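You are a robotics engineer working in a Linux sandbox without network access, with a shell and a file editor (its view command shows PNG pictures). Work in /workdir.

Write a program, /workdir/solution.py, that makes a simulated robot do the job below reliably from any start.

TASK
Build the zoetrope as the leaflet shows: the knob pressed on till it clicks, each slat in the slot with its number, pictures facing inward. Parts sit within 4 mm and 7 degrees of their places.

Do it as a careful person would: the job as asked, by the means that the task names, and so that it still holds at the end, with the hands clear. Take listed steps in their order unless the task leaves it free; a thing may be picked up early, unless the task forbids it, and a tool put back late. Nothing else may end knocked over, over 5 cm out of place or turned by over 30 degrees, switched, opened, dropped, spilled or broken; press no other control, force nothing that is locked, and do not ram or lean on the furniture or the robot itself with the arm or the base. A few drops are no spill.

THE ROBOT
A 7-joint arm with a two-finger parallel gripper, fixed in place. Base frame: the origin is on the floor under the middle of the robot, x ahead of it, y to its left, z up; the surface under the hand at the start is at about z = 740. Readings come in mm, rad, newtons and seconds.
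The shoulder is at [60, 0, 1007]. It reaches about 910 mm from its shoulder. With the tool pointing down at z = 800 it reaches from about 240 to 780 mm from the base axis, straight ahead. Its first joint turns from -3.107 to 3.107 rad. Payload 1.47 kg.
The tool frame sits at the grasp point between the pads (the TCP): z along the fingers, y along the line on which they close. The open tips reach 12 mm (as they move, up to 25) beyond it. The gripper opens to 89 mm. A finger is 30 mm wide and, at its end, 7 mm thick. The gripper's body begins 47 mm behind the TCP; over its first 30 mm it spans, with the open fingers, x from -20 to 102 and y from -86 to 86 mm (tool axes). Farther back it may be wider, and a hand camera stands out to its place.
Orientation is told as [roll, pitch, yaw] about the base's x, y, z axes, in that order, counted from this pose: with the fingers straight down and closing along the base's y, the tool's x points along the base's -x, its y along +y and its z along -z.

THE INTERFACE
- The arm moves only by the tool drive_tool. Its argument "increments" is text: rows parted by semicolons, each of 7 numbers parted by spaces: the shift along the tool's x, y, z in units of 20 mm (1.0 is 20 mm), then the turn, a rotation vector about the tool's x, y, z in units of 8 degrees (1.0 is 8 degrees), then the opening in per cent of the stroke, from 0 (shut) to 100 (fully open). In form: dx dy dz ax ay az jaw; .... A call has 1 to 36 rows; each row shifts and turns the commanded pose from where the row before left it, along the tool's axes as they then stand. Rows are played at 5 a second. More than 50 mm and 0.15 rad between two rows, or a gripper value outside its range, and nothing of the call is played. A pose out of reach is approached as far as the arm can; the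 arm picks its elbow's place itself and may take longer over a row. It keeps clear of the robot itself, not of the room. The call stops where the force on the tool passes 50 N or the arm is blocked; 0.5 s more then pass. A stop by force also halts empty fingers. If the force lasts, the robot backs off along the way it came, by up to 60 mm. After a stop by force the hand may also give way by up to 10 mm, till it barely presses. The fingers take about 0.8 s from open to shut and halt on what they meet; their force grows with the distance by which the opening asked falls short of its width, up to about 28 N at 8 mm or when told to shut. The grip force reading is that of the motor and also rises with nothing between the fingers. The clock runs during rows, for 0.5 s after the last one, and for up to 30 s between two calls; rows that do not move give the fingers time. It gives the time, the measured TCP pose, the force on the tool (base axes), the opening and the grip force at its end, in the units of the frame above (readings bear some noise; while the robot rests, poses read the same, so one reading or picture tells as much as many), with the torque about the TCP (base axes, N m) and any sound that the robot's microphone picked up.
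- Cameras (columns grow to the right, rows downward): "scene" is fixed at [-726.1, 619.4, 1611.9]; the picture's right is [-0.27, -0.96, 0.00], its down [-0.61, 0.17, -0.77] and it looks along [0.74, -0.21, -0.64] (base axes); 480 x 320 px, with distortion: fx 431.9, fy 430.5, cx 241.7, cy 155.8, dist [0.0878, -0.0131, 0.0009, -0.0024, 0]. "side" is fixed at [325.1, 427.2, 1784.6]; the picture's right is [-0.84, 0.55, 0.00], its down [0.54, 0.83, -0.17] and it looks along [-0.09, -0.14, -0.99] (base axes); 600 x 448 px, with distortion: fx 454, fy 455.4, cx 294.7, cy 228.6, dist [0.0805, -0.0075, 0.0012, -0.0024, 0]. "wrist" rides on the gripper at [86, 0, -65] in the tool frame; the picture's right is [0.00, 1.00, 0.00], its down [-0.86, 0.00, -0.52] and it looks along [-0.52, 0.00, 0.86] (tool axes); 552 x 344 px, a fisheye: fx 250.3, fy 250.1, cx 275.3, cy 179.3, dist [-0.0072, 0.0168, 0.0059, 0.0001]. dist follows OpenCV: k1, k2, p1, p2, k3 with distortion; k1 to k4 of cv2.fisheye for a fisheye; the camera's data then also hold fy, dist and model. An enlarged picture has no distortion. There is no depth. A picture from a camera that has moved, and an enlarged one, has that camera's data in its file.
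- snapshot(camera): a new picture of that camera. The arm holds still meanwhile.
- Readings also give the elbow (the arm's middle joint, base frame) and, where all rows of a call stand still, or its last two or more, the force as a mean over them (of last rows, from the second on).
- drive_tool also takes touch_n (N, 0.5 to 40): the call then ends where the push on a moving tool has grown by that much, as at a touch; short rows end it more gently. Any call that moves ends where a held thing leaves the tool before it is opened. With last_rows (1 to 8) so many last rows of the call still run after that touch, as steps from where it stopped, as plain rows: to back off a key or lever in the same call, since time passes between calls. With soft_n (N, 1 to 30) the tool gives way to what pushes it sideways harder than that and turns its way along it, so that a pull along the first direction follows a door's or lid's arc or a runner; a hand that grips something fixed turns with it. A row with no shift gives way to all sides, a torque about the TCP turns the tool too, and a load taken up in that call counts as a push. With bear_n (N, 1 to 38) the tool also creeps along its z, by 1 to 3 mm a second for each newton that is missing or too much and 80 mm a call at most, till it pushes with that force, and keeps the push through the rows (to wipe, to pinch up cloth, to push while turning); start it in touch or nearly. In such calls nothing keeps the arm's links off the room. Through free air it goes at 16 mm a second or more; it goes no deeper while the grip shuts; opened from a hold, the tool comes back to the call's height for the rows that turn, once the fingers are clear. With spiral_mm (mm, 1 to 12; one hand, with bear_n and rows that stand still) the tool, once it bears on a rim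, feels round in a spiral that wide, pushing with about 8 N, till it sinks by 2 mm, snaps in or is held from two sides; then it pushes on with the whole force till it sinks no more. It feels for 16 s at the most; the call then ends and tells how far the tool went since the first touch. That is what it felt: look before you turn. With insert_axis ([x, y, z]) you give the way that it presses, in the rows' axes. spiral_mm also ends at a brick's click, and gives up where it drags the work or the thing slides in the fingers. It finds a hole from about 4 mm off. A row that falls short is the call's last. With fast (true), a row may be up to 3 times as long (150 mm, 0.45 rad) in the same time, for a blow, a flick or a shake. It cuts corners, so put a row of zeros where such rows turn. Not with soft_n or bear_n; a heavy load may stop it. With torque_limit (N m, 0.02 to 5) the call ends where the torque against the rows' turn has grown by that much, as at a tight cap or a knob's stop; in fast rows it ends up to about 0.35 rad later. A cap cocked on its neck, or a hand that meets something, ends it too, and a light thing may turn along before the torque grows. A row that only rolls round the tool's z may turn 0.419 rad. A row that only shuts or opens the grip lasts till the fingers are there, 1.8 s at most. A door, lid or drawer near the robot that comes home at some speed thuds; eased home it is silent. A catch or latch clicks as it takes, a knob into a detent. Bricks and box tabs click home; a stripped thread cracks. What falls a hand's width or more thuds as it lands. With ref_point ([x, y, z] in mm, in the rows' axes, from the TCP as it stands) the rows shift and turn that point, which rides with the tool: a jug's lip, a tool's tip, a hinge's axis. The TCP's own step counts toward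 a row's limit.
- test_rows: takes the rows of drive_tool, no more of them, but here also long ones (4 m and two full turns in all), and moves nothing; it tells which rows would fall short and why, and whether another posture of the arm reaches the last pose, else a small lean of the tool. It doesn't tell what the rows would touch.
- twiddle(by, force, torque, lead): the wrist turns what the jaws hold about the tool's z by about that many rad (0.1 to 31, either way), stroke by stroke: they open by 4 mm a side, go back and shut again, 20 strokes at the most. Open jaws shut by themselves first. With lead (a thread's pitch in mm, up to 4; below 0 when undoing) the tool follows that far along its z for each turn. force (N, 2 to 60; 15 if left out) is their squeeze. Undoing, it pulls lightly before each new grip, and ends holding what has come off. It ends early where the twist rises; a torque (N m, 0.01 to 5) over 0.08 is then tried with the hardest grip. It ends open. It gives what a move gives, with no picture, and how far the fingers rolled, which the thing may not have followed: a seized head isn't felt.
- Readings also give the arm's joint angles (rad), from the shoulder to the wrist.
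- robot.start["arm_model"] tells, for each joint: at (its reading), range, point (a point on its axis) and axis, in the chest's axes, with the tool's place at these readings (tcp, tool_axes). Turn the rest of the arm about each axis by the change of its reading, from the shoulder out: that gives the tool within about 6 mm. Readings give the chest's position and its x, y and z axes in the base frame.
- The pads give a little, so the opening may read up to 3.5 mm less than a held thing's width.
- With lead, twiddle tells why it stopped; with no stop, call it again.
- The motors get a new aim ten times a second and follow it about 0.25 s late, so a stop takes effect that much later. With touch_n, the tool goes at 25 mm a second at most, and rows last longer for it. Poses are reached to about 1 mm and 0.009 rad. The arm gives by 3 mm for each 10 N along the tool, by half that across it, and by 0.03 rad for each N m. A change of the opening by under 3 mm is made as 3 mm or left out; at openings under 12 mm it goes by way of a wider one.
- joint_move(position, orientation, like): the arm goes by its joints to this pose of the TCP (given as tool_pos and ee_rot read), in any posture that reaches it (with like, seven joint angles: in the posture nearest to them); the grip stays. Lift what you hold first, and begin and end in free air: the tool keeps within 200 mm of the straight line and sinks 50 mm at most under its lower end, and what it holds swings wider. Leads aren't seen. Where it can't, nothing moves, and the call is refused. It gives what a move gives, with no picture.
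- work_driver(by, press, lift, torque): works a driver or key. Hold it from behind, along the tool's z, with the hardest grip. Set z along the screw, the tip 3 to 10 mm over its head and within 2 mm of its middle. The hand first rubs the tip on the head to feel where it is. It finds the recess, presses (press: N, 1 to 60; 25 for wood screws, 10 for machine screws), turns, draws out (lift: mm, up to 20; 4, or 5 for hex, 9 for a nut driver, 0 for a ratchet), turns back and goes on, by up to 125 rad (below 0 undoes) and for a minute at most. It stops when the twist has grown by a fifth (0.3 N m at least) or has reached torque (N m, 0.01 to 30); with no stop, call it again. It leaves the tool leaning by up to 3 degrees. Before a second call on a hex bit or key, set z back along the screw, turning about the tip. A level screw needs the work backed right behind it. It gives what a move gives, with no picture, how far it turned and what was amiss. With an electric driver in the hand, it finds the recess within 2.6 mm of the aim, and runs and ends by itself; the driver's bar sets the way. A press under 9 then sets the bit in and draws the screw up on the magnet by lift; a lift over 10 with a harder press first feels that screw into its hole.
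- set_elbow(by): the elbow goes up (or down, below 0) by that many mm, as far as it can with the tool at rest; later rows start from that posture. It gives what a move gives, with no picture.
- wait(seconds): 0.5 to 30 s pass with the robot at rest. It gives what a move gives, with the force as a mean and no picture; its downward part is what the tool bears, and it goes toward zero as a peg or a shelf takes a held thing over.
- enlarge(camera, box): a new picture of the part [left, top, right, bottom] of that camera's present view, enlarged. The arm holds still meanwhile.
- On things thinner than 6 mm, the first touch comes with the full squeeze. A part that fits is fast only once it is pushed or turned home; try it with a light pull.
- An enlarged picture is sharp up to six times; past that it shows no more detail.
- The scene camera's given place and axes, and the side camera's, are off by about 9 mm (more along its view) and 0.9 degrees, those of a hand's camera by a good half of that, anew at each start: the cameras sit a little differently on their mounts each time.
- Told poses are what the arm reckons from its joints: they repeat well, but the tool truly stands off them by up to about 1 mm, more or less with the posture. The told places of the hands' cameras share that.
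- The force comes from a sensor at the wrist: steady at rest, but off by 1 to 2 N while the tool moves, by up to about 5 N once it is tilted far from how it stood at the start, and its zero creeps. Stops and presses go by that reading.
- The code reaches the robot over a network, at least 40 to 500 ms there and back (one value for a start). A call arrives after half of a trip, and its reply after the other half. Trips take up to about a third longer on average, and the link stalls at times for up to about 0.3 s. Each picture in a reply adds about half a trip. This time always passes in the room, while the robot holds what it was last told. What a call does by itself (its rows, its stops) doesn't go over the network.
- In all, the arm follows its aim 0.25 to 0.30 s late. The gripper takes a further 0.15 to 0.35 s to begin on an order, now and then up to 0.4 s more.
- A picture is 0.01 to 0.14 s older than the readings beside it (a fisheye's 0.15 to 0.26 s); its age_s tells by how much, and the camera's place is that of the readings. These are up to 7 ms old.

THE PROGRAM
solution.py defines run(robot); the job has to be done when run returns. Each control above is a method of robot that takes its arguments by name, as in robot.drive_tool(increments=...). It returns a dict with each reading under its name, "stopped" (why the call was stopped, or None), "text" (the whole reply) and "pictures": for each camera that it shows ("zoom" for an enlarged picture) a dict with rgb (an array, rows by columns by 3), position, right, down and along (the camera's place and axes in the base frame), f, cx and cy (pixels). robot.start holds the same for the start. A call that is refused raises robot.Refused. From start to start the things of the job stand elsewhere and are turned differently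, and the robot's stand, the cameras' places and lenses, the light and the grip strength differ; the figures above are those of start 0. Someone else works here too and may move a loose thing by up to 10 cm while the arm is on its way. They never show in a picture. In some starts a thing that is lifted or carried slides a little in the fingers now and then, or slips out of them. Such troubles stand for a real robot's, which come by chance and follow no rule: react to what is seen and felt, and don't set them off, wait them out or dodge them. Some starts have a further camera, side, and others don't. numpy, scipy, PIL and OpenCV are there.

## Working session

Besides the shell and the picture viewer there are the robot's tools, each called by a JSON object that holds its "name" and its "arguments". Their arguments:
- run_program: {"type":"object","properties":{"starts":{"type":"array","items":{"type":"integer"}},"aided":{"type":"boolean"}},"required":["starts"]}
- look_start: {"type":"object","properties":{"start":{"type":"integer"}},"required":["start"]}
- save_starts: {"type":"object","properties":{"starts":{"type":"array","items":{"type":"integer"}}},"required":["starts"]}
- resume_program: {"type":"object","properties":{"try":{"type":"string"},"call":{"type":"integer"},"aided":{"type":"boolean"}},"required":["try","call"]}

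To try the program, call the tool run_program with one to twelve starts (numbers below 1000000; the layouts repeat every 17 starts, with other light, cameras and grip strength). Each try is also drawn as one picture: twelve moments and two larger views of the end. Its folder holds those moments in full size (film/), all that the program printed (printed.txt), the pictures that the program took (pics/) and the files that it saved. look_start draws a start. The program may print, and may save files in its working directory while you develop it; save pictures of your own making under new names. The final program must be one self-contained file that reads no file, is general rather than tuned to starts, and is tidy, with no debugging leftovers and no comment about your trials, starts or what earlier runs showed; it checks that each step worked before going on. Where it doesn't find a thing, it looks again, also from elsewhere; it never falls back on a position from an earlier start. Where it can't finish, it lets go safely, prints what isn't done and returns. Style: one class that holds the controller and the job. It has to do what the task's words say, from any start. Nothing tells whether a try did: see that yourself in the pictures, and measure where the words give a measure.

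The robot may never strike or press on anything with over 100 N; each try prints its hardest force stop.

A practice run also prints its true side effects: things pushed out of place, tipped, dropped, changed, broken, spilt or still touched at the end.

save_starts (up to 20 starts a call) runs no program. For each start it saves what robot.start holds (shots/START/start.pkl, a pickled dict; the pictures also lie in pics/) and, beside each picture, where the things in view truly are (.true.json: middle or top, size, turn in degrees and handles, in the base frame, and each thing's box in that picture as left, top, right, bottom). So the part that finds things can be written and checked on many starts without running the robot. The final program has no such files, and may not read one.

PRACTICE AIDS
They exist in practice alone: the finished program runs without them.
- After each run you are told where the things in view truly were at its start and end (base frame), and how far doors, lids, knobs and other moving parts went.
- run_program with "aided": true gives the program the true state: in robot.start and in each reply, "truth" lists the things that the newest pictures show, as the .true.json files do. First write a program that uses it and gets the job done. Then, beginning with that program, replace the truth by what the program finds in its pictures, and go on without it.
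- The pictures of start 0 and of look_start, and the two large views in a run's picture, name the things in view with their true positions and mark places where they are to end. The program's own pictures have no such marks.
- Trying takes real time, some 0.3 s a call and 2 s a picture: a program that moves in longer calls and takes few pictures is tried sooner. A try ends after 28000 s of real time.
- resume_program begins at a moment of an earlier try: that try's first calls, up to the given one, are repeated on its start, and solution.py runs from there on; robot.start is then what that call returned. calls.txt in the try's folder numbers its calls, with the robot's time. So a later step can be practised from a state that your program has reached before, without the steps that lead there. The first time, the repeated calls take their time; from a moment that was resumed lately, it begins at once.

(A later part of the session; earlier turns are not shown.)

```bash
cd /workdir; cut -c1-260 runs/009_start7/notes.txt | grep -v "slat face" | head -90; grep "slat face" runs/009_start7/notes.txt | cut -c1-100 | head -14
```

```text
[15] cal [382.86 382.06 748.89] [-1.1  -1.62 -0.94] [0.88]
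[25] turntable [205.02 587.81 770.89] -134.71 0.92
[55] part collar 0.96 [296.95 443.37 755.29] 1.98 18
[55] part bearing 0.96 [232.84 376.82 754.6 ] 6.97 18
[55] part weight 0.93 [ 95.21 397.17 755.82] 1.97 18
[55] part sleeve 0.92 [308.23 492.73 756.63] 0.24 18
[55] part knob 0.88 [391.15 533.37 767.1 ] 2.63 18
[67] loose collar 1 [297.38 443.31 753.89] 0.00 0.99 0.99
[67] grasp collar 1.71 lean 0.00 [502.86 775.85] [ 0.    0.   -1.83]
[69] loose collar 2 [297.25 443.19 753.93] 0.00 0.98 0.97
[69] grasp collar 0.91 lean 0.00 [502.7  775.89] [ 0.    0.   -1.84]
[72] shut collar 0.00 22.90 [-0.1, 0.2, 0.0]
[76] loose collar 1 [304.47 450.51 755.45] 88.53 0.31 0.31
[84] part collar 0.94 [236.91 444.24 754.45] 0.93 23
[86] loose collar 1 [237.19 443.46 753.89] 0.00 0.99 0.99
[86] grasp collar 0.94 lean 0.00 [477.55 775.85] [ 0.    0.   -8.22]
[88] loose collar 2 [236.96 443.26 753.93] 0.00 0.96 0.97
[88] grasp collar 0.95 lean 0.00 [477.28 775.89] [0.   0.   6.76]
[91] shut collar 22.10 27.90 [-0.1, 0.0, 0.2]
[94] spindle 0.59 [-0.07 -0.26 -0.  ]
[94] hold collar 0.68 [ 0.24  0.94 -0.14] [0.05 0.07 0.  ]
[96] enter collar True -5.11 [0.1, 0.1, 0.0] 
[97] down collar 11.29 [-0.2, 0.3, -0.3] None
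[100] seated collar 0.73 [ 0.14 -0.08  0.85] 0.17
[102] loose bearing 1 [233.89 376.62 753.39] 0.00 0.99 0.99
[102] grasp bearing 1.40 lean 0.00 [414.83 775.74] [ 0.   -0.    9.78]
[104] loose bearing 2 [233.78 376.58 753.44] 0.00 0.94 0.89
[104] grasp bearing 1.36 lean 0.00 [414.75 775.78] [ 0.   -0.    9.77]
[107] shut bearing 25.60 27.90 [-0.1, -0.1, 0.0]
[110] spindle 0.58 [0.17 0.31 0.  ]
[110] hold bearing 0.83 [0.23 0.63 0.12] [-0.   -0.27 -0.  ]
[112] enter bearing True -6.77 [-0.2, 0.3, -0.6] 
[113] down bearing 1.93 [-0.4, -0.1, -0.4] None
[116] seated bearing 0.75 [ 0.24 -0.13  0.64] 0.48
[118] turntable [205.33 587.81 770.89] -134.71 0.91
[118] grasp turntable 0.25 lean 0.00 [605.51 783.55] [ 0.01 -0.01 -0.83]
[120] loose turntable 1 [205.47 587.53 770.71] 0.15 0.81 0.81
[120] grasp turntable 0.22 lean 0.00 [605.3  783.37] [ 0.03 -0.15 -0.84]
[123] shut turntable 28.80 27.70 [-0.4, -0.5, 0.2]
[126] hold turntable 0.74 [0.1  0.57 0.07] [-0.03  0.2  -0.24]
[128] enter turntable True -6.75 [-0.4, 0.3, -2.5] 
[129] down turntable 0.25 [-0.5, 2.5, -1.1] None
[132] seated turntable 0.68 [-0.07 -0.15 -0.42] 0.35
[134] loose weight 1 [ 95.28 396.71 753.9 ] 0.00 0.98 0.98
[134] grasp weight 0.95 lean 0.00 [398.27 774.32] [ 0.   -0.   20.08]
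[136] loose weight 2 [ 95.24 396.51 753.94] 0.00 0.95 0.94
[136] grasp weight 0.98 lean 0.00 [398.08 774.36] [-0.    0.    5.08]
[139] shut weight 44.00 27.90 [-0.3, -0.4, 0.0]
[142] spindle 0.36 [ 0.01 -0.18 -0.  ]
[142] hold weight 0.85 [ 0.08  0.84 -0.46] [ 0.08  0.03 -0.01]
[144] enter weight True -6.50 [-0.5, 0.0, -1.4] 
[145] down weight 0.51 [-1.0, -0.4, 2.5] None
[148] seated weight 0.69 [ 0.19 -0.11  1.2 ] 0.42
[150] loose sleeve 1 [308.52 492.83 755.89] 0.00 0.98 0.98
[150] grasp sleeve 1.88 lean 8.00 [551.96 778.11] [  -7.6     2.5  -108.24]
[152] loose sleeve 2 [308.5  492.83 755.9 ] 0.00 0.90 0.83
[152] grasp sleeve 1.18 lean 0.00 [551.94 775.9 ] [   0.     -0.   -108.24]
[155] shut sleeve 17.30 27.90 [-0.6, 0.0, 0.0]
[158] spindle 0.71 [ 0.03 -0.25 -0.  ]
[158] hold sleeve 0.51 [-6.74 -0.71  4.59] [-0.03 -3.14  0.  ]
[160] enter sleeve True -4.70 [-1.1, -1.3, 3.9] 
[161] down sleeve 20.14 [-0.4, -0.1, 0.2] stopped in row 3: the force on the tool changed by as much as was asked; the commanded pose now lies on the row's line, as far along as the tool got
[161] STOP stopped in row 3: the force on the tool changed by as much as was asked; the commanded pose now lies on the row's line, as far along as the tool got
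[164] seated sleeve 0.13 [-0.   -0.    8.68] 0.01
UNFINISHED the sleeve is lost
[27] slat face slat 8 [ 71.57 452.6  788.89] 0.19 [0.54 0.56]
[29] slat face slat 1 [211.45 313.11 788.89] 0.14 [0.4  0.62]
[31] slat face slat 3 [372.15 165.85 788.89] 0.97 [0.86 0.97]
[33] slat face slat 10 [417.2  120.39 788.89] 0.97 [0.71 0.91]
[35] slat face slat 5 [462.22  75.21 788.89] 0.98 [0.87 0.97]
[37] slat face slat 8 [507.63  29.85 788.89] 0.97 [0.9  0.97]
[39] slat face slat 4 [585.17 107.67 788.89] 0.97 [0.73 0.97]
[41] slat face slat 1 [494.76 197.9  788.89] 0.98 [0.68 0.97]
[43] slat face slat 11 [572.58 276.02 788.89] 0.98 [0.73 0.88]
[45] slat face slat 2 [617.83 231.1  788.89] 0.98 [0.81 0.96]
[47] slat face slat 7 [662.91 185.56 788.89] 0.98 [0.74 0.98]
[49] slat face slat 6 [527.34 321.35 788.89] 0.99 [0.9  0.98]
[51] slat face slat 12 [540.15 152.89 788.9 ] 0.97 [0.68 0.87]
[53] slat face slat 1 [138.05 385.56 788.89] 0.18 [0.41 0.62]
```

View /workdir/runs/009_start7/film.png

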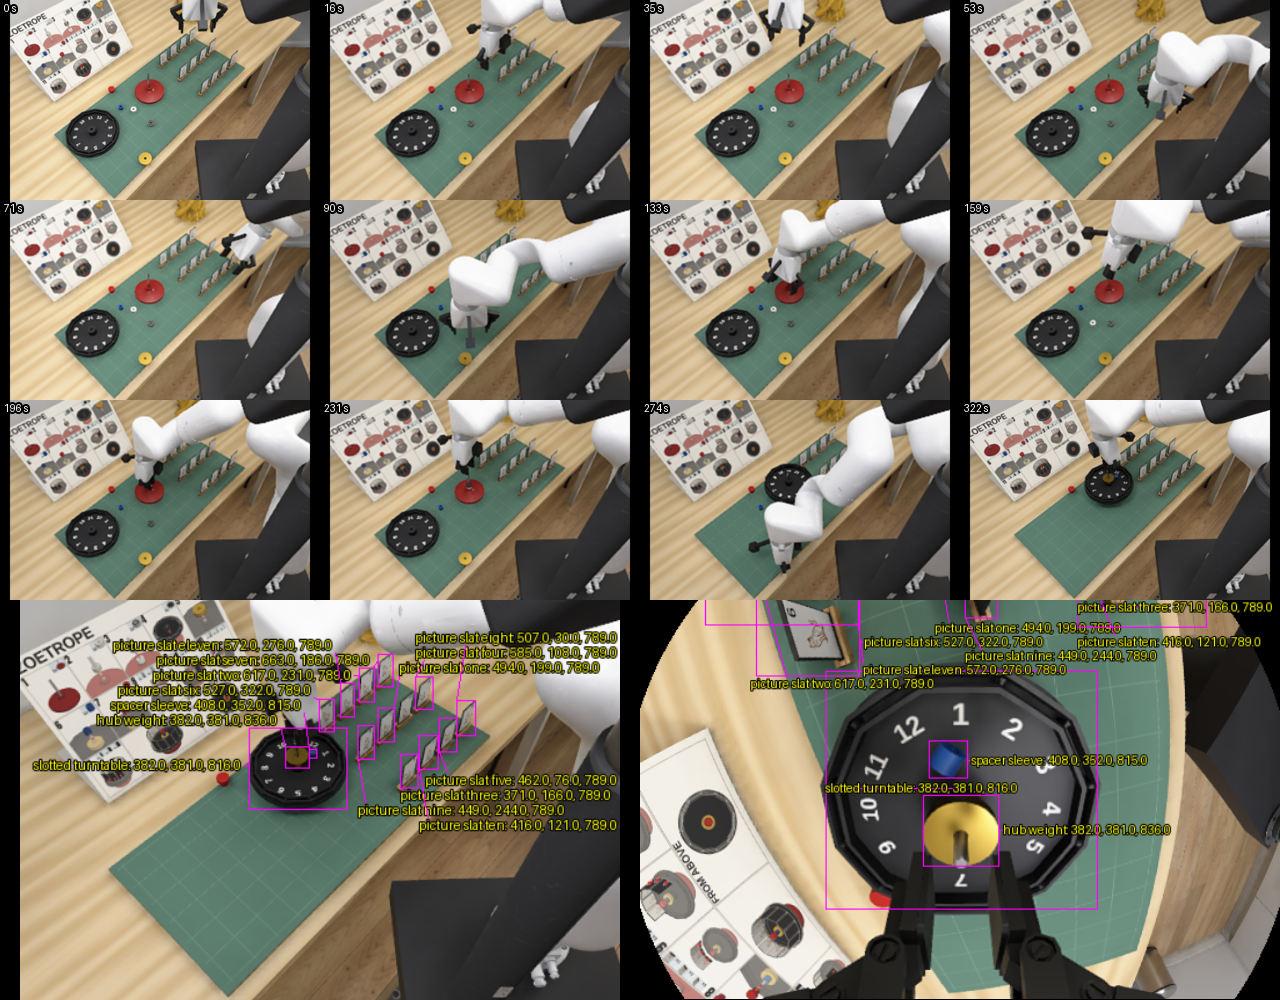

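```bash
cd /workdir && wc -l src/* && cat build.sh && cat src/a_head.py
```

```text
  564 src/a_head.py
   83 src/b_arm.py
  188 src/c_class.py
  495 src/d_job.py
   17 src/x_collect.py
    2 src/x_full.py
   31 src/z_dev.py
 1380 total
#!/bin/bash
cd /workdir; cat src/a_head.py src/b_arm.py src/c_class.py $(ls src/d_*.py 2>/dev/null) > lib.py; cat lib.py src/z_dev.py src/$1.py > solution.py; python3 -m py_compile solution.py
"""Builds the zoetrope: collar, bearing, turntable, weight, sleeve, knob, twelve slats.

Lengths are in mm and angles in rad. A pose is a 4 x 4 matrix in the base frame. Every
thing is measured by fitting its outline to enlarged pictures of the wrist camera.
"""
from itertools import product
from types import SimpleNamespace

import cv2
import numpy as np
from scipy.ndimage import gaussian_filter, maximum_filter, median_filter
from scipy.optimize import least_squares, linear_sum_assignment
from scipy.spatial.transform import Rotation

UP = np.array([0., 0., 1.])
DEGREE = np.pi / 180

# The robot
SHOULDER = np.array([60., 0., 1007.])
ARM_LENGTH, WRIST_BACK, WRIST_OFFSET = 641, 247, 76
HEADING_LIMIT = 152 * DEGREE
FINGERS_DOWN = np.diag([-1., 1., -1.])
STROKE = 88.8

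# The kit. A round thing is a list of cylinders (radius, bottom, top) about its own z,
# and of further circles (radius, height) that show on its faces.
TABLE_LEVEL, MAT_THICKNESS = 740, 9
BORE = 4.3
SPINDLE_TOP, BOSS_TOP = 117, 33.7
ROUND = {
    'collar': ([(11, -5, 5)], [(BORE, -5), (BORE, 5)]),
    'bearing': ([(13, -4.5, 4.5)], [(r, h) for r in (BORE, 7, 10.5) for h in (-4.5, 4.5)]),
    'weight': ([(22, -5, 5)], [(BORE, -5), (BORE, 5)]),
    'sleeve': ([(9, -7, 7)], [(BORE, -7), (BORE, 7)]),
    'knob': ([(8.7, -18, -4.8), (12.9, -4.8, 4.4)], [(BORE, -18)]),
    'turntable': ([(15, -17, 7)], [(BORE, 7)]),
    'base': ([(60, 0, 9.5), (4, BOSS_TOP, SPINDLE_TOP - 1)], [(13, BOSS_TOP), (3, SPINDLE_TOP)]),
}
FLOOR, RIM = -17, -3.6
BULK = {'turntable': [(93.5, -22, RIM)], 'base': [(40, 0, 17), (19, 0, BOSS_TOP)]}
SLOT_RADIUS, SLOT_EDGES, NUMBER_RADIUS = 85, (78.1, 81.5, 88.5, 91.8), 64
STACK = ['collar', 'bearing', 'turntable', 'weight', 'sleeve', 'knob']
SMALL_PARTS = [name for name in STACK if name != 'turntable']
SLAT = np.array([40., 3., 80.])
PICTURE_SIDE, PICTURE_BOTTOM, PICTURE_TOP = 19, -24.5, 39
SLATS = [f'slat {number}' for number in range(1, 13)]
SLAT_ORDER = [f'slat {number}' for number in (1, 2, 3, 4, 5, 6, 12, 11, 10, 9, 8, 7)]

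# The handling
GAP, HOVER, LEAST_LEAN = 13, 36, -25 * DEGREE
SLAT_OPENING, SLAT_OVERLAP, SLAT_HOVER = 14, 19, 100


class Unfinished(Exception):
    """A step that could not be done."""


# Geometry

def unit(vectors):
    return vectors / (np.linalg.norm(vectors, axis=-1, keepdims=True) + 1e-12)


def wrap(angle):
    return (angle + np.pi) % (2 * np.pi) - np.pi


def bearing_of(vector):
    return np.arctan2(vector[1], vector[0])


def level(angle):
    return np.array([np.cos(angle), np.sin(angle), 0.])


def turn(vector):
    return Rotation.from_rotvec(vector).as_matrix()


def turn_vector(matrix):
    return Rotation.from_matrix(matrix).as_rotvec()


def pose(position=(0, 0, 0), rotation=np.eye(3)):
    matrix = np.eye(4)
    matrix[:3, :3], matrix[:3, 3] = rotation, position
    return matrix


def inverse(frame):
    return np.linalg.inv(frame)


def raised(frame, height):
    return pose(height * UP) @ frame


def carry(frame, points):
    return np.asarray(points) @ frame[:3, :3].T + frame[:3, 3]


def tilt_of(frame):
    return np.arccos(np.clip(frame[2, 2], -1, 1))


def distance(first, second):
    return np.linalg.norm(first[:3, 3] - second[:3, 3])


def grid(*axes):
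    return np.stack(np.meshgrid(*axes, indexing='ij'), -1).reshape(-1, len(axes)).astype(float)


# Pictures

def camera_frame(picture):
    left, _, right = np.linalg.svd(np.c_[picture['right'], picture['down'], picture['along']])
    return pose(picture['position'], left @ right)


def make_view(picture, mount=np.eye(4)):
    """A picture with the pose of its camera, corrected by the mount's error."""
    told = camera_frame(picture)
    rgb, f, cx, cy = (picture[key] for key in ('rgb', 'f', 'cx', 'cy'))
    if np.any(picture.get('dist', 0)):
        lens = np.array([[f, 0, cx], [0, picture['fy'], cy], [0, 0, 1]])
        rgb = cv2.undistort(rgb, lens, np.array(picture['dist'], float))
    return SimpleNamespace(rgb=rgb, told=told, frame=told @ mount, f=f, centre=np.array([cx, cy]), cache={})


def project(view, points):
    local = (np.asarray(points) - view.frame[:3, 3]) @ view.frame[:3, :3]
    return view.centre + view.f * local[..., :2] / np.maximum(local[..., 2:], 1)


def on_level(view, pixels, height):
    rays = np.c_[(pixels - view.centre) / view.f, np.ones(len(pixels))] @ view.frame[:3, :3].T
    return view.frame[:3, 3] + rays * ((height - view.frame[2, 3]) / rays[:, 2:])


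def within(view, pixels, margin=3):
    return ((pixels > margin) & (pixels < np.array(view.rgb.shape[1::-1]) - 1 - margin)).all(-1)


def pixels_per_mm(view, point):
    return view.f / max((point - view.frame[:3, 3]) @ view.frame[:3, 2], 1)


def flatten(view, plane, width, height, scale):
    """What the view shows of the plane's x and y, with its origin in the middle and y upward."""
    rows, columns = np.mgrid[:round(height * scale) + 1, :round(width * scale) + 1] / scale
    local = np.stack([columns - width / 2, height / 2 - rows, 0 * rows], -1)
    pixels = project(view, carry(plane, local)).astype(np.float32)
    image = cv2.remap(view.rgb, pixels, None, cv2.INTER_LINEAR, borderMode=cv2.BORDER_REPLICATE)
    return image, within(view, pixels), local


def is_green(rgb):
    red, green, blue = np.moveaxis(cv2.GaussianBlur(rgb, (0, 0), 1) + 4., -1, 0)
    return (green > 1.13 * red) & (green > .93 * blue) & (green > 30)


def is_red(rgb):
    red, green, blue = np.moveaxis(rgb + 4., -1, 0)
    return (red > 1.25 * green) & (red > 1.15 * blue) & (green < 1.15 * blue + 8)


def blobs(mask, opening):
    """The mask's patches, largest first, each as its pixels."""
    mask = cv2.morphologyEx(mask.astype(np.uint8), cv2.MORPH_OPEN, np.ones((opening, opening)))
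    count, labels, stats, _ = cv2.connectedComponentsWithStats(mask)
    order = sorted(range(1, count), key=lambda label: -stats[label, cv2.CC_STAT_AREA])
    return [np.argwhere(labels == label)[:, ::-1] for label in order[:8]]


def smoothed(view):
    if 'smooth' not in view.cache:
        view.cache['smooth'] = cv2.GaussianBlur(16 * np.sqrt(view.rgb + np.float32(6)), (0, 0), 1)
    return view.cache['smooth']


def edge_field(view, blur):
    """Per pixel a complex number: its size tells how clear an edge is, its angle twice the normal's."""
    blur = round(max(blur, .6) * 2) / 2
    if blur not in view.cache:
        dy, dx = np.gradient(smoothed(view), axis=(0, 1))
        energy = (dx * dx + dy * dy).sum(2)
        field = ((dx + 1j * dy) ** 2).sum(2) / (energy + 4 + 6 * np.median(energy))
        view.cache[blur] = gaussian_filter(field.astype(np.complex64), blur)
    return view.cache[blur]


# Outlines

def round_outline(name, eye):
    """Points and tangents of the edges that an eye sees of a round thing, in the thing's frame."""
    cylinders, circles = ROUND[name]
    circles = [circle for circle in circles if abs(eye[2] - circle[1]) > .25 * np.linalg.norm(eye)]
    points, tangents = [], []
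    for radius, height in circles + [(r, h) for r, *ends in cylinders for h in ends]:
        angles = np.linspace(0, 2 * np.pi, int(min(12 + 2 * radius, 90)), endpoint=False)
        points.append(np.c_[radius * np.cos(angles), radius * np.sin(angles), 0 * angles + height])
        tangents.append(np.c_[-np.sin(angles), np.cos(angles), 0 * angles])
    slope = np.hypot(*eye[:2]) / np.linalg.norm(eye)
    for (radius, bottom, top), side in product(cylinders, (-1, 1)):
        angle = bearing_of(eye) + side * np.arccos(min(radius / (np.hypot(*eye[:2]) + 1e-9), 1))
        heights = np.linspace(bottom, top, int(min((top - bottom) * slope / 1.8, 16)) + 2)[1:-1]
        points.append(radius * level(angle) + np.outer(heights, UP))
        tangents.append(np.outer(np.ones_like(heights), UP))
    if name == 'turntable':
        for angle in np.arange(12) * np.pi / 6:
            points.append(grid(SLOT_EDGES, np.linspace(-17, 17, 6), [RIM]) @ turn(angle * UP).T)
            tangents.append(np.tile(level(angle + np.pi / 2), (len(points[-1]), 1)))
    points, tangents = np.vstack(points), np.vstack(tangents)
    rays = unit(eye - points) + 1e-9
    flat = (rays[:, :2] ** 2).sum(1)
    nearest = -(points[:, :2] * rays[:, :2]).sum(1) / flat
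    seen = np.ones(len(points), bool)
    for radius, bottom, top in cylinders + BULK.get(name, []):
        square = nearest ** 2 - ((points[:, :2] ** 2).sum(1) - (radius - .02) ** 2) / flat
        chord = np.sqrt(np.maximum(square, 0))
        ends = (np.array([[bottom], [top]]) - points[:, 2]) / rays[:, 2]
        enters = np.maximum(np.maximum(nearest - chord, ends.min(0)), 0)
        seen &= np.minimum(nearest + chord, ends.max(0)) - enters < .05
    for (radius, _, top), (wider, *_) in zip(cylinders, cylinders[1:]):
        if wider > radius:
            seen &= (points[:, 2] != top) | (np.hypot(*points[:, :2].T) > radius + .1)
    return points[seen], tangents[seen]


def slat_outline(eye):
    """The same for a slat: x along its width, y out of its back, z up."""
    edges = []
    for axis, signs in product(range(3), product((-1, 1), repeat=2)):
        others = [other for other in range(3) if other != axis]
        faces = sum(sign * eye[other] > SLAT[other] / 2 for sign, other in zip(signs, others))
        if faces == 1 or faces == 2 and axis == 1:
            ends = np.outer([-1, 1], SLAT / 2)
            ends[:, others] = signs * SLAT[others] / 2
            edges.append(ends)
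    if eye[1] < -.2 * np.linalg.norm(eye):
        corners = np.array([[PICTURE_SIDE * side, -SLAT[1] / 2, height] for side, height in
                            ((-1, PICTURE_BOTTOM), (-1, PICTURE_TOP), (1, PICTURE_TOP), (1, PICTURE_BOTTOM))])
        edges += zip(corners, np.roll(corners, 1, 0))
    points, tangents = [], []
    for first, last in edges:
        count = int(np.clip(np.linalg.norm(last - first) / 3, 4, 20))
        points.append(first + np.outer((np.arange(count) + .5) / count, last - first))
        tangents.append(np.tile(unit(last - first), (count, 1)))
    return np.vstack(points), np.vstack(tangents)


def outline(name, frame, view, keep=None):
    """A thing's visible edges: their points, pixels and normals in the picture."""
    eye = (view.frame[:3, 3] - frame[:3, 3]) @ frame[:3, :3]
    points, tangents = round_outline(name, eye) if name in ROUND else slat_outline(eye)
    points, tangents = carry(frame, points), tangents @ frame[:3, :3].T
    if keep:
        kept = keep(points, view)
        points, tangents = points[kept], tangents[kept]
    pixels = project(view, points)
    return points, pixels, unit(project(view, points + .01 * tangents) - pixels)[:, ::-1] * [1, -1]


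def support(name, frame, views, shifts=np.zeros((1, 3)), slack=0., keep=None):
    """How well the pictures' edges bear out a thing's outline (1 at best), for each shift of it."""
    total, count = np.zeros(len(shifts)), np.zeros(len(shifts))
    centre = frame[:3, 3]
    for view in views:
        _, pixels, normals = outline(name, frame, view, keep)
        field = edge_field(view, slack * pixels_per_mm(view, centre))
        pixels = pixels + (project(view, centre + shifts) - project(view, centre))[:, None]
        shown = within(view, pixels)
        columns, rows = np.moveaxis(np.rint(pixels * shown[..., None]).astype(int), -1, 0)
        directions = (normals @ [1, -1j]) ** 2
        sectors = np.rint(np.angle(directions) * 3 / np.pi).astype(int) % 6
        weights = 1 / (np.bincount(sectors)[sectors] + 5)
        total += ((field[rows, columns] * directions).real * shown) @ weights
        count += np.maximum(shown @ weights, .3 * weights.sum())
    return total / np.maximum(count, .1)


def edge_offsets(view, pixels, normals, reach):
    """How far along each normal the best edge lies, and a weight for it."""
    steps = np.arange(-reach - 1, reach + 1.1, .5)
    where = (pixels[:, None] + steps[:, None] * normals[:, None]).astype(np.float32)
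    profile = cv2.remap(smoothed(view), where, None, cv2.INTER_CUBIC, borderMode=cv2.BORDER_REPLICATE)
    slope, steps = np.linalg.norm(profile[:, 2:] - profile[:, :-2], axis=2), steps[1:-1]
    before, middle, after = slope[:, :-2], slope[:, 1:-1], slope[:, 2:]
    merit = middle * (middle >= np.maximum(before, after)) / (1 + 2 * (steps[1:-1] / reach) ** 2)
    best = np.arange(len(pixels)), merit.argmax(1)
    fraction = (before - after)[best] / ((before - 2 * middle + after)[best] - 1e-6) / 4
    weights = merit[best] ** 2 / (merit[best] ** 2 + 6) * within(view, pixels)
    return steps[1:-1][best[1]] + np.clip(fraction, -.25, .25), weights


def fit(name, frame, views, spread, reaches=(2, 1.5, 1, .7, .5, .5), keep=None, mount=None):
    """Moves a thing's outline onto the edges. spread: how far it may shift and turn, in its own axes.

    Given a mount, the camera's mount is fitted too, in place.
    """
    start = frame
    stiffness = np.r_[np.square(spread) ** -1., np.full(6, 1e12 if mount is None else 1e-3)]
    for reach in reaches:
        rows, offsets, weights, bounds = [], [], [], []
        for view in views:
            points, pixels, normals = outline(name, frame, view, keep)
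            if not within(view, pixels).any():
                continue
            window = max(reach * pixels_per_mm(view, frame[:3, 3]), 2)
            offset, weight = edge_offsets(view, pixels, normals, window)
            seen, own = carry(inverse(view.frame), points), carry(inverse(frame), points)
            slope = np.c_[normals * view.f, -(normals * (pixels - view.centre)).sum(1)] / seen[:, 2:]
            own_slope = slope @ view.frame[:3, :3].T @ frame[:3, :3]
            rows.append(np.c_[own_slope, np.cross(own, own_slope), -slope, -np.cross(seen, slope)])
            offsets.append(offset)
            weights.append(weight)
            bounds.append(np.full(len(offset), max(window / 4, .6)))
        if not rows:
            break
        rows, offsets, weights, bounds = map(np.concatenate, (rows, offsets, weights, bounds))
        back = inverse(frame) @ start
        pull = stiffness * np.r_[back[:3, 3], turn_vector(back[:3, :3]), np.zeros(6)]
        step = np.zeros(12)
        for scale in (3, 2, 1, 1, 1):
            weighted = rows.T * weights / (1 + ((offsets - rows @ step) / (scale * bounds)) ** 2)
            step = np.linalg.solve(weighted @ rows + np.diag(stiffness), weighted @ offsets + pull)
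        frame = frame @ pose(step[:3], turn(step[3:6]))
        if mount is not None:
            mount[:] = mount @ pose(step[6:9], turn(step[9:]))
            for view in views:
                view.frame = view.told @ mount
    return frame


# Finding things

def find_mat(views, height):
    """The green mat's pose (x away from the robot) and half size."""
    points = []
    for view in views:
        patches = blobs(is_green(view.rgb), 3)
        for patch in patches:
            if len(patch) > .1 * len(patches[0]) and len(patch) > 300:
                points.append(on_level(view, patch, height)[:, :2])
    if not points:
        return None
    centre, size, angle = cv2.minAreaRect(np.vstack(points).astype(np.float32))
    outward = level(angle * DEGREE + (np.pi / 2 if size[0] > size[1] else 0))
    outward *= np.sign(outward[:2] @ (centre - SHOULDER[:2]))
    mat = pose([*centre, height], turn(bearing_of(outward) * UP))
    local = (np.vstack(points) - centre) @ mat[:2, :2]
    sides = []
    for axis in (0, 1):
        bands = np.rint(local[:, 1 - axis] / 15)
        strips = [local[bands == band, axis] for band in np.unique(bands)]
        sides.append([np.percentile([strip.min() for strip in strips], 30),
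                      np.percentile([strip.max() for strip in strips], 70)])
    return mat @ pose([*np.mean(sides, 1), 0]), np.diff(sides)[:, 0] / 2


def fit_mount(base, views, mount):
    """Fits the base and, in place, the camera's mount: first to the red patch's rim, then to all edges."""
    rims = [cv2.convexHull(blobs(is_red(view.rgb), 5)[0])[:, 0] for view in views]

    def misfit(values):
        mount[:] = pose(values[2:5], turn(values[5:] / 100))
        errors = [values[5:], values[2:5] / 20]
        for view, rim in zip(views, rims):
            view.frame = view.told @ mount
            points = on_level(view, rim[within(view, rim)], base[2, 3] + 7)
            errors.append(np.linalg.norm(points[:, :2] - values[:2], axis=1) - 60.5)
        return np.concatenate(errors)

    values = least_squares(misfit, np.r_[base[:2, 3], np.zeros(6)], loss='soft_l1').x
    misfit(values)
    return fit('base', pose([*values[:2], base[2, 3]]), views, [9, 9, 9, 1e-4, 1e-4, 1e-4],
               (4, 3, 3, 2, 2, 1.5, 1, .7, .7), mount=mount)


def standing_out(view, plane, half):
    """Places on the plane that differ from their surroundings both along and across it."""
    image, shown, local = flatten(view, plane, *(2 * half), .5)
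    lab = cv2.cvtColor(image, cv2.COLOR_RGB2LAB) * np.float32([.6, 1.5, 1.5])
    contrast = np.min([np.linalg.norm(lab - median_filter(lab, size), axis=2)
                       for size in ((55, 1, 1), (1, 55, 1))], 0)
    contrast = np.minimum(contrast, 35) * shown * np.where(is_green(image), .25, 1)
    found = []
    for size in (2.2, 6):
        strength = gaussian_filter(contrast, size)
        peaks = (strength == maximum_filter(strength, 11)) & (strength > 8)
        found += zip(strength[peaks], carry(plane, local[peaks]))
    return found


def attitudes(name):
    """The ways in which a round part may lie."""
    found = []
    for tilt in range(0, 181 if name == 'knob' else 91, 15):
        count = max(round(18 * np.sin(tilt * DEGREE)), 1)
        sweep = np.pi if tilt == 90 and name != 'knob' else 2 * np.pi
        found += [turn(level(angle) * tilt * DEGREE) for angle in np.arange(count) * sweep / count]
    return found


def depth_of(name, rotation):
    """How far a thing reaches below its origin."""
    if name not in ROUND:
        return np.abs(rotation[2]) @ SLAT / 2
    upright = rotation[2, 2]
    return max(radius * np.sqrt(max(1 - upright ** 2, 0)) - end * upright
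               for radius, *ends in ROUND[name][0] + BULK.get(name, []) for end in ends)


def colour_of(name, frame, views):
    """The median colour of a round part in each view."""
    radius, bottom, top = ROUND[name][0][-1]
    ring = np.array([.8 * radius * level(angle) for angle in np.arange(24) * np.pi / 12])
    colours = []
    for view in views:
        height = top if (view.frame[:3, 3] - frame[:3, 3]) @ frame[:3, 2] > 0 else bottom
        pixels = project(view, carry(frame, np.vstack([ring + height * UP, .5 * ring + (top + bottom) / 2 * UP])))
        columns, rows = np.rint(pixels[within(view, pixels)]).astype(int).T
        if len(rows):
            colours.append(np.median(view.rgb[rows, columns], 0))
    return colours


def colour_fits(name, colour):
    """Whether a part can show this colour, under any light."""
    red, green, blue = colour + 6
    if name == 'knob':
        return red > 1.12 * green and red > 1.08 * blue and green < 1.2 * blue
    if name == 'sleeve':
        return blue > 1.15 * green and blue > 1.3 * red
    if name == 'weight':
        return blue < .8 * min(red, green) and red < 1.6 * green or green > 200
    spread = max(red, green, blue) / min(red, green, blue)
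    return spread < 1.5 and (name == 'bearing' or green > 90)


def search_part(name, place, views, levels, reach=8):
    """The best fit of a round part near a place, and its support."""
    steps = span(reach, 1.6)
    shifts = grid(steps, steps, levels)
    trials = []
    for rotation in attitudes(name):
        frame = pose([*place[:2], depth_of(name, rotation)], rotation)
        centre = pose(shifts.mean(0)) @ frame
        scores = support(name, centre, views, shifts - shifts.mean(0), slack=.8)
        trials.append((scores.max(), pose(shifts[scores.argmax()]) @ frame))
    trials.sort(key=lambda trial: -trial[0])
    fits = [fit(name, frame, views, [1, 1, 1, .1, .1, 1e-4]) for _, frame in trials[:4]]
    scores = [support(name, frame, views)[0] for frame in fits]
    return max(scores), fits[int(np.argmax(scores))]


def settle(name, frame, views, spread, steps, keep=None):
    """Fits a thing that may be off its pose by the steps along its own axes. Gives the support too."""
    shifts = grid(*steps) @ frame[:3, :3].T
    scores = support(name, frame, views, shifts, .6, keep)
    fits = [fit(name, start, views, spread, (1.2, 1, .7, .5, .5), keep)
            for start in (frame, pose(shifts[scores.argmax()]) @ frame)]
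    scores = [support(name, frame, views, keep=keep)[0] for frame in fits]
    return max(scores), fits[int(np.argmax(scores))]


def span(reach, step=1.):
    return np.arange(-reach, reach + step / 2, step)


def showing(views, point, margin=12):
    return [view for view in views if within(view, project(view, point), margin)]


def scan_slats(views, mat, half):
    """Poses of upright slats on the mat, the clearest first."""
    facing = mat[:3, :3] @ turn(-np.pi / 2 * UP)
    steps = np.arange(-21, 21, 1.5)
    shifts = grid(steps, steps, [0]) @ mat[:3, :3].T
    trials = []
    for tile in grid(*(np.arange(21 - size, size + 20, 42) for size in half), [SLAT[2] / 2]):
        frame = pose(carry(mat, tile), facing)
        scores = support('slat', frame, showing(views, frame[:3, 3] + 35 * UP), shifts, slack=.8,
                         keep=lambda points, view: points[:, 2] > mat[2, 3] + 40)
        trials += [(scores[best], pose(shifts[best]) @ frame) for best in np.argsort(-scores)[:1]]
    found = []
    for score, frame in sorted(trials, key=lambda trial: -trial[0]):
        if all(distance(frame, other) > 45 for _, other in found):
            found.append((score, frame))
    return found


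def rough_turntable(views, mat, half):
    """Where a dark disc of the turntable's size lies, and in which view it shows best."""
    disc = cv2.circle(np.zeros((113, 113), np.float32), (56, 56), 55, -1, -1)
    cv2.circle(disc, (56, 56), 47, 1, -1)
    best, place = .45, None
    for view in views:
        plane = raised(mat, 12)
        image, shown, local = flatten(view, plane, *(2 * half + 160), .5)
        dark = (~is_green(image) & (np.ptp(image, axis=2) < 30) & (image.max(2) < 150) & shown).astype(np.float32)
        scores = cv2.filter2D(dark, -1, disc / (disc > 0).sum(), borderType=cv2.BORDER_CONSTANT)
        scores *= (np.abs(local[..., :2]) < half).all(2)
        if scores.max() > best:
            best, place = scores.max(), carry(plane, local.reshape(-1, 3)[scores.argmax()])
    return None if place is None else pose([*place[:2], mat[2, 3] + depth_of('turntable', np.eye(3))])


def slot_frame(number):
    """A seated slat's pose in the turntable's frame, whose x points at slot 1."""
    angle = (1 - number) * np.pi / 6
    return pose(SLOT_RADIUS * level(angle) + (FLOOR + SLAT[2] / 2) * UP, turn((angle - np.pi / 2) * UP))


def strokes(grey):
    """The thin bright lines of a picture with 4 pixels a mm, from 0 to 1."""
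    lines = cv2.morphologyEx(np.float32(grey), cv2.MORPH_TOPHAT, np.ones((17, 17)))
    return np.clip(lines / max(np.percentile(lines, 97), 1) * 1.4 - .4, 0, 1)


def number_band(view, table):
    """The turntable's ring of numbers, unrolled clockwise from its x at a quarter degree a column."""
    radii, angles = np.meshgrid(NUMBER_RADIUS + np.arange(36, -37, -1) / 4, np.arange(1440) * -DEGREE / 4, indexing='ij')
    local = np.stack([radii * np.cos(angles), radii * np.sin(angles), 0 * radii + FLOOR], -1)
    pixels = project(view, carry(table, local)).astype(np.float32)
    return strokes(cv2.remap(view.rgb, pixels, None, cv2.INTER_LINEAR).min(2))


def turn_to_numbers(view, table, band=None):
    """Turns a turntable's pose so that its x points at the 1: by a known band, or by the wide 10, 11, 12."""
    seen = number_band(view, table)
    if band is not None:
        spectrum = (np.fft.rfft(seen) * np.fft.rfft(band).conj()).sum(0)
        return table @ pose(rotation=turn(-np.fft.irfft(spectrum).argmax() * DEGREE / 4 * UP))
    ink = seen.sum(0)
    first = round(-np.angle(np.fft.rfft(ink)[12]) / 12 / DEGREE * 4)
    widths = np.roll(ink, 60 - first).reshape(12, 120) @ np.linspace(-1, 1, 120) ** 2
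    first += 120 * np.argmax(sum(np.roll(widths, back) for back in (1, 2, 3)))
    return table @ pose(rotation=turn(-first * DEGREE / 4 * UP))


def glyph(ink):
    """A number's strokes, cut out and brought to one height."""
    count, labels, stats, _ = cv2.connectedComponentsWithStats((ink > .35).astype(np.uint8))
    if count < 2:
        return np.zeros((24, 44), np.float32)
    tall = 1 + np.flatnonzero(stats[1:, cv2.CC_STAT_HEIGHT] > .7 * stats[1:, cv2.CC_STAT_HEIGHT].max())
    left, top, width, height = cv2.boundingRect(np.isin(labels, tall).astype(np.uint8))
    scale = height / 20
    cut = np.array([[scale, 0, left + (width - 1) / 2 - 21.5 * scale], [0, scale, top + (height - 1) / 2 - 11.5 * scale]])
    image = cv2.warpAffine(cv2.GaussianBlur(ink, (0, 0), scale), cut, (44, 24), flags=cv2.WARP_INVERSE_MAP | cv2.INTER_LINEAR)
    return (image - image.mean()) / (np.linalg.norm(image - image.mean()) + 1e-6)


def table_glyphs(view, table):
    planes = [table @ slot_frame(number) @ pose([0, NUMBER_RADIUS - SLOT_RADIUS, -SLAT[2] / 2]) for number in range(1, 13)]
    return [glyph(strokes(flatten(view, plane, 23, 17, 4)[0].min(2))) for plane in planes]


def slat_glyph(view, slat):
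    """The number in the upper part of a slat's picture."""
    plane = slat @ pose([5, -SLAT[1] / 2, 28.5], turn([np.pi / 2, 0, 0]))
    return glyph(strokes(-60 * np.log(flatten(view, plane, 25, 18, 4)[0].max(2) + 10.)))
```

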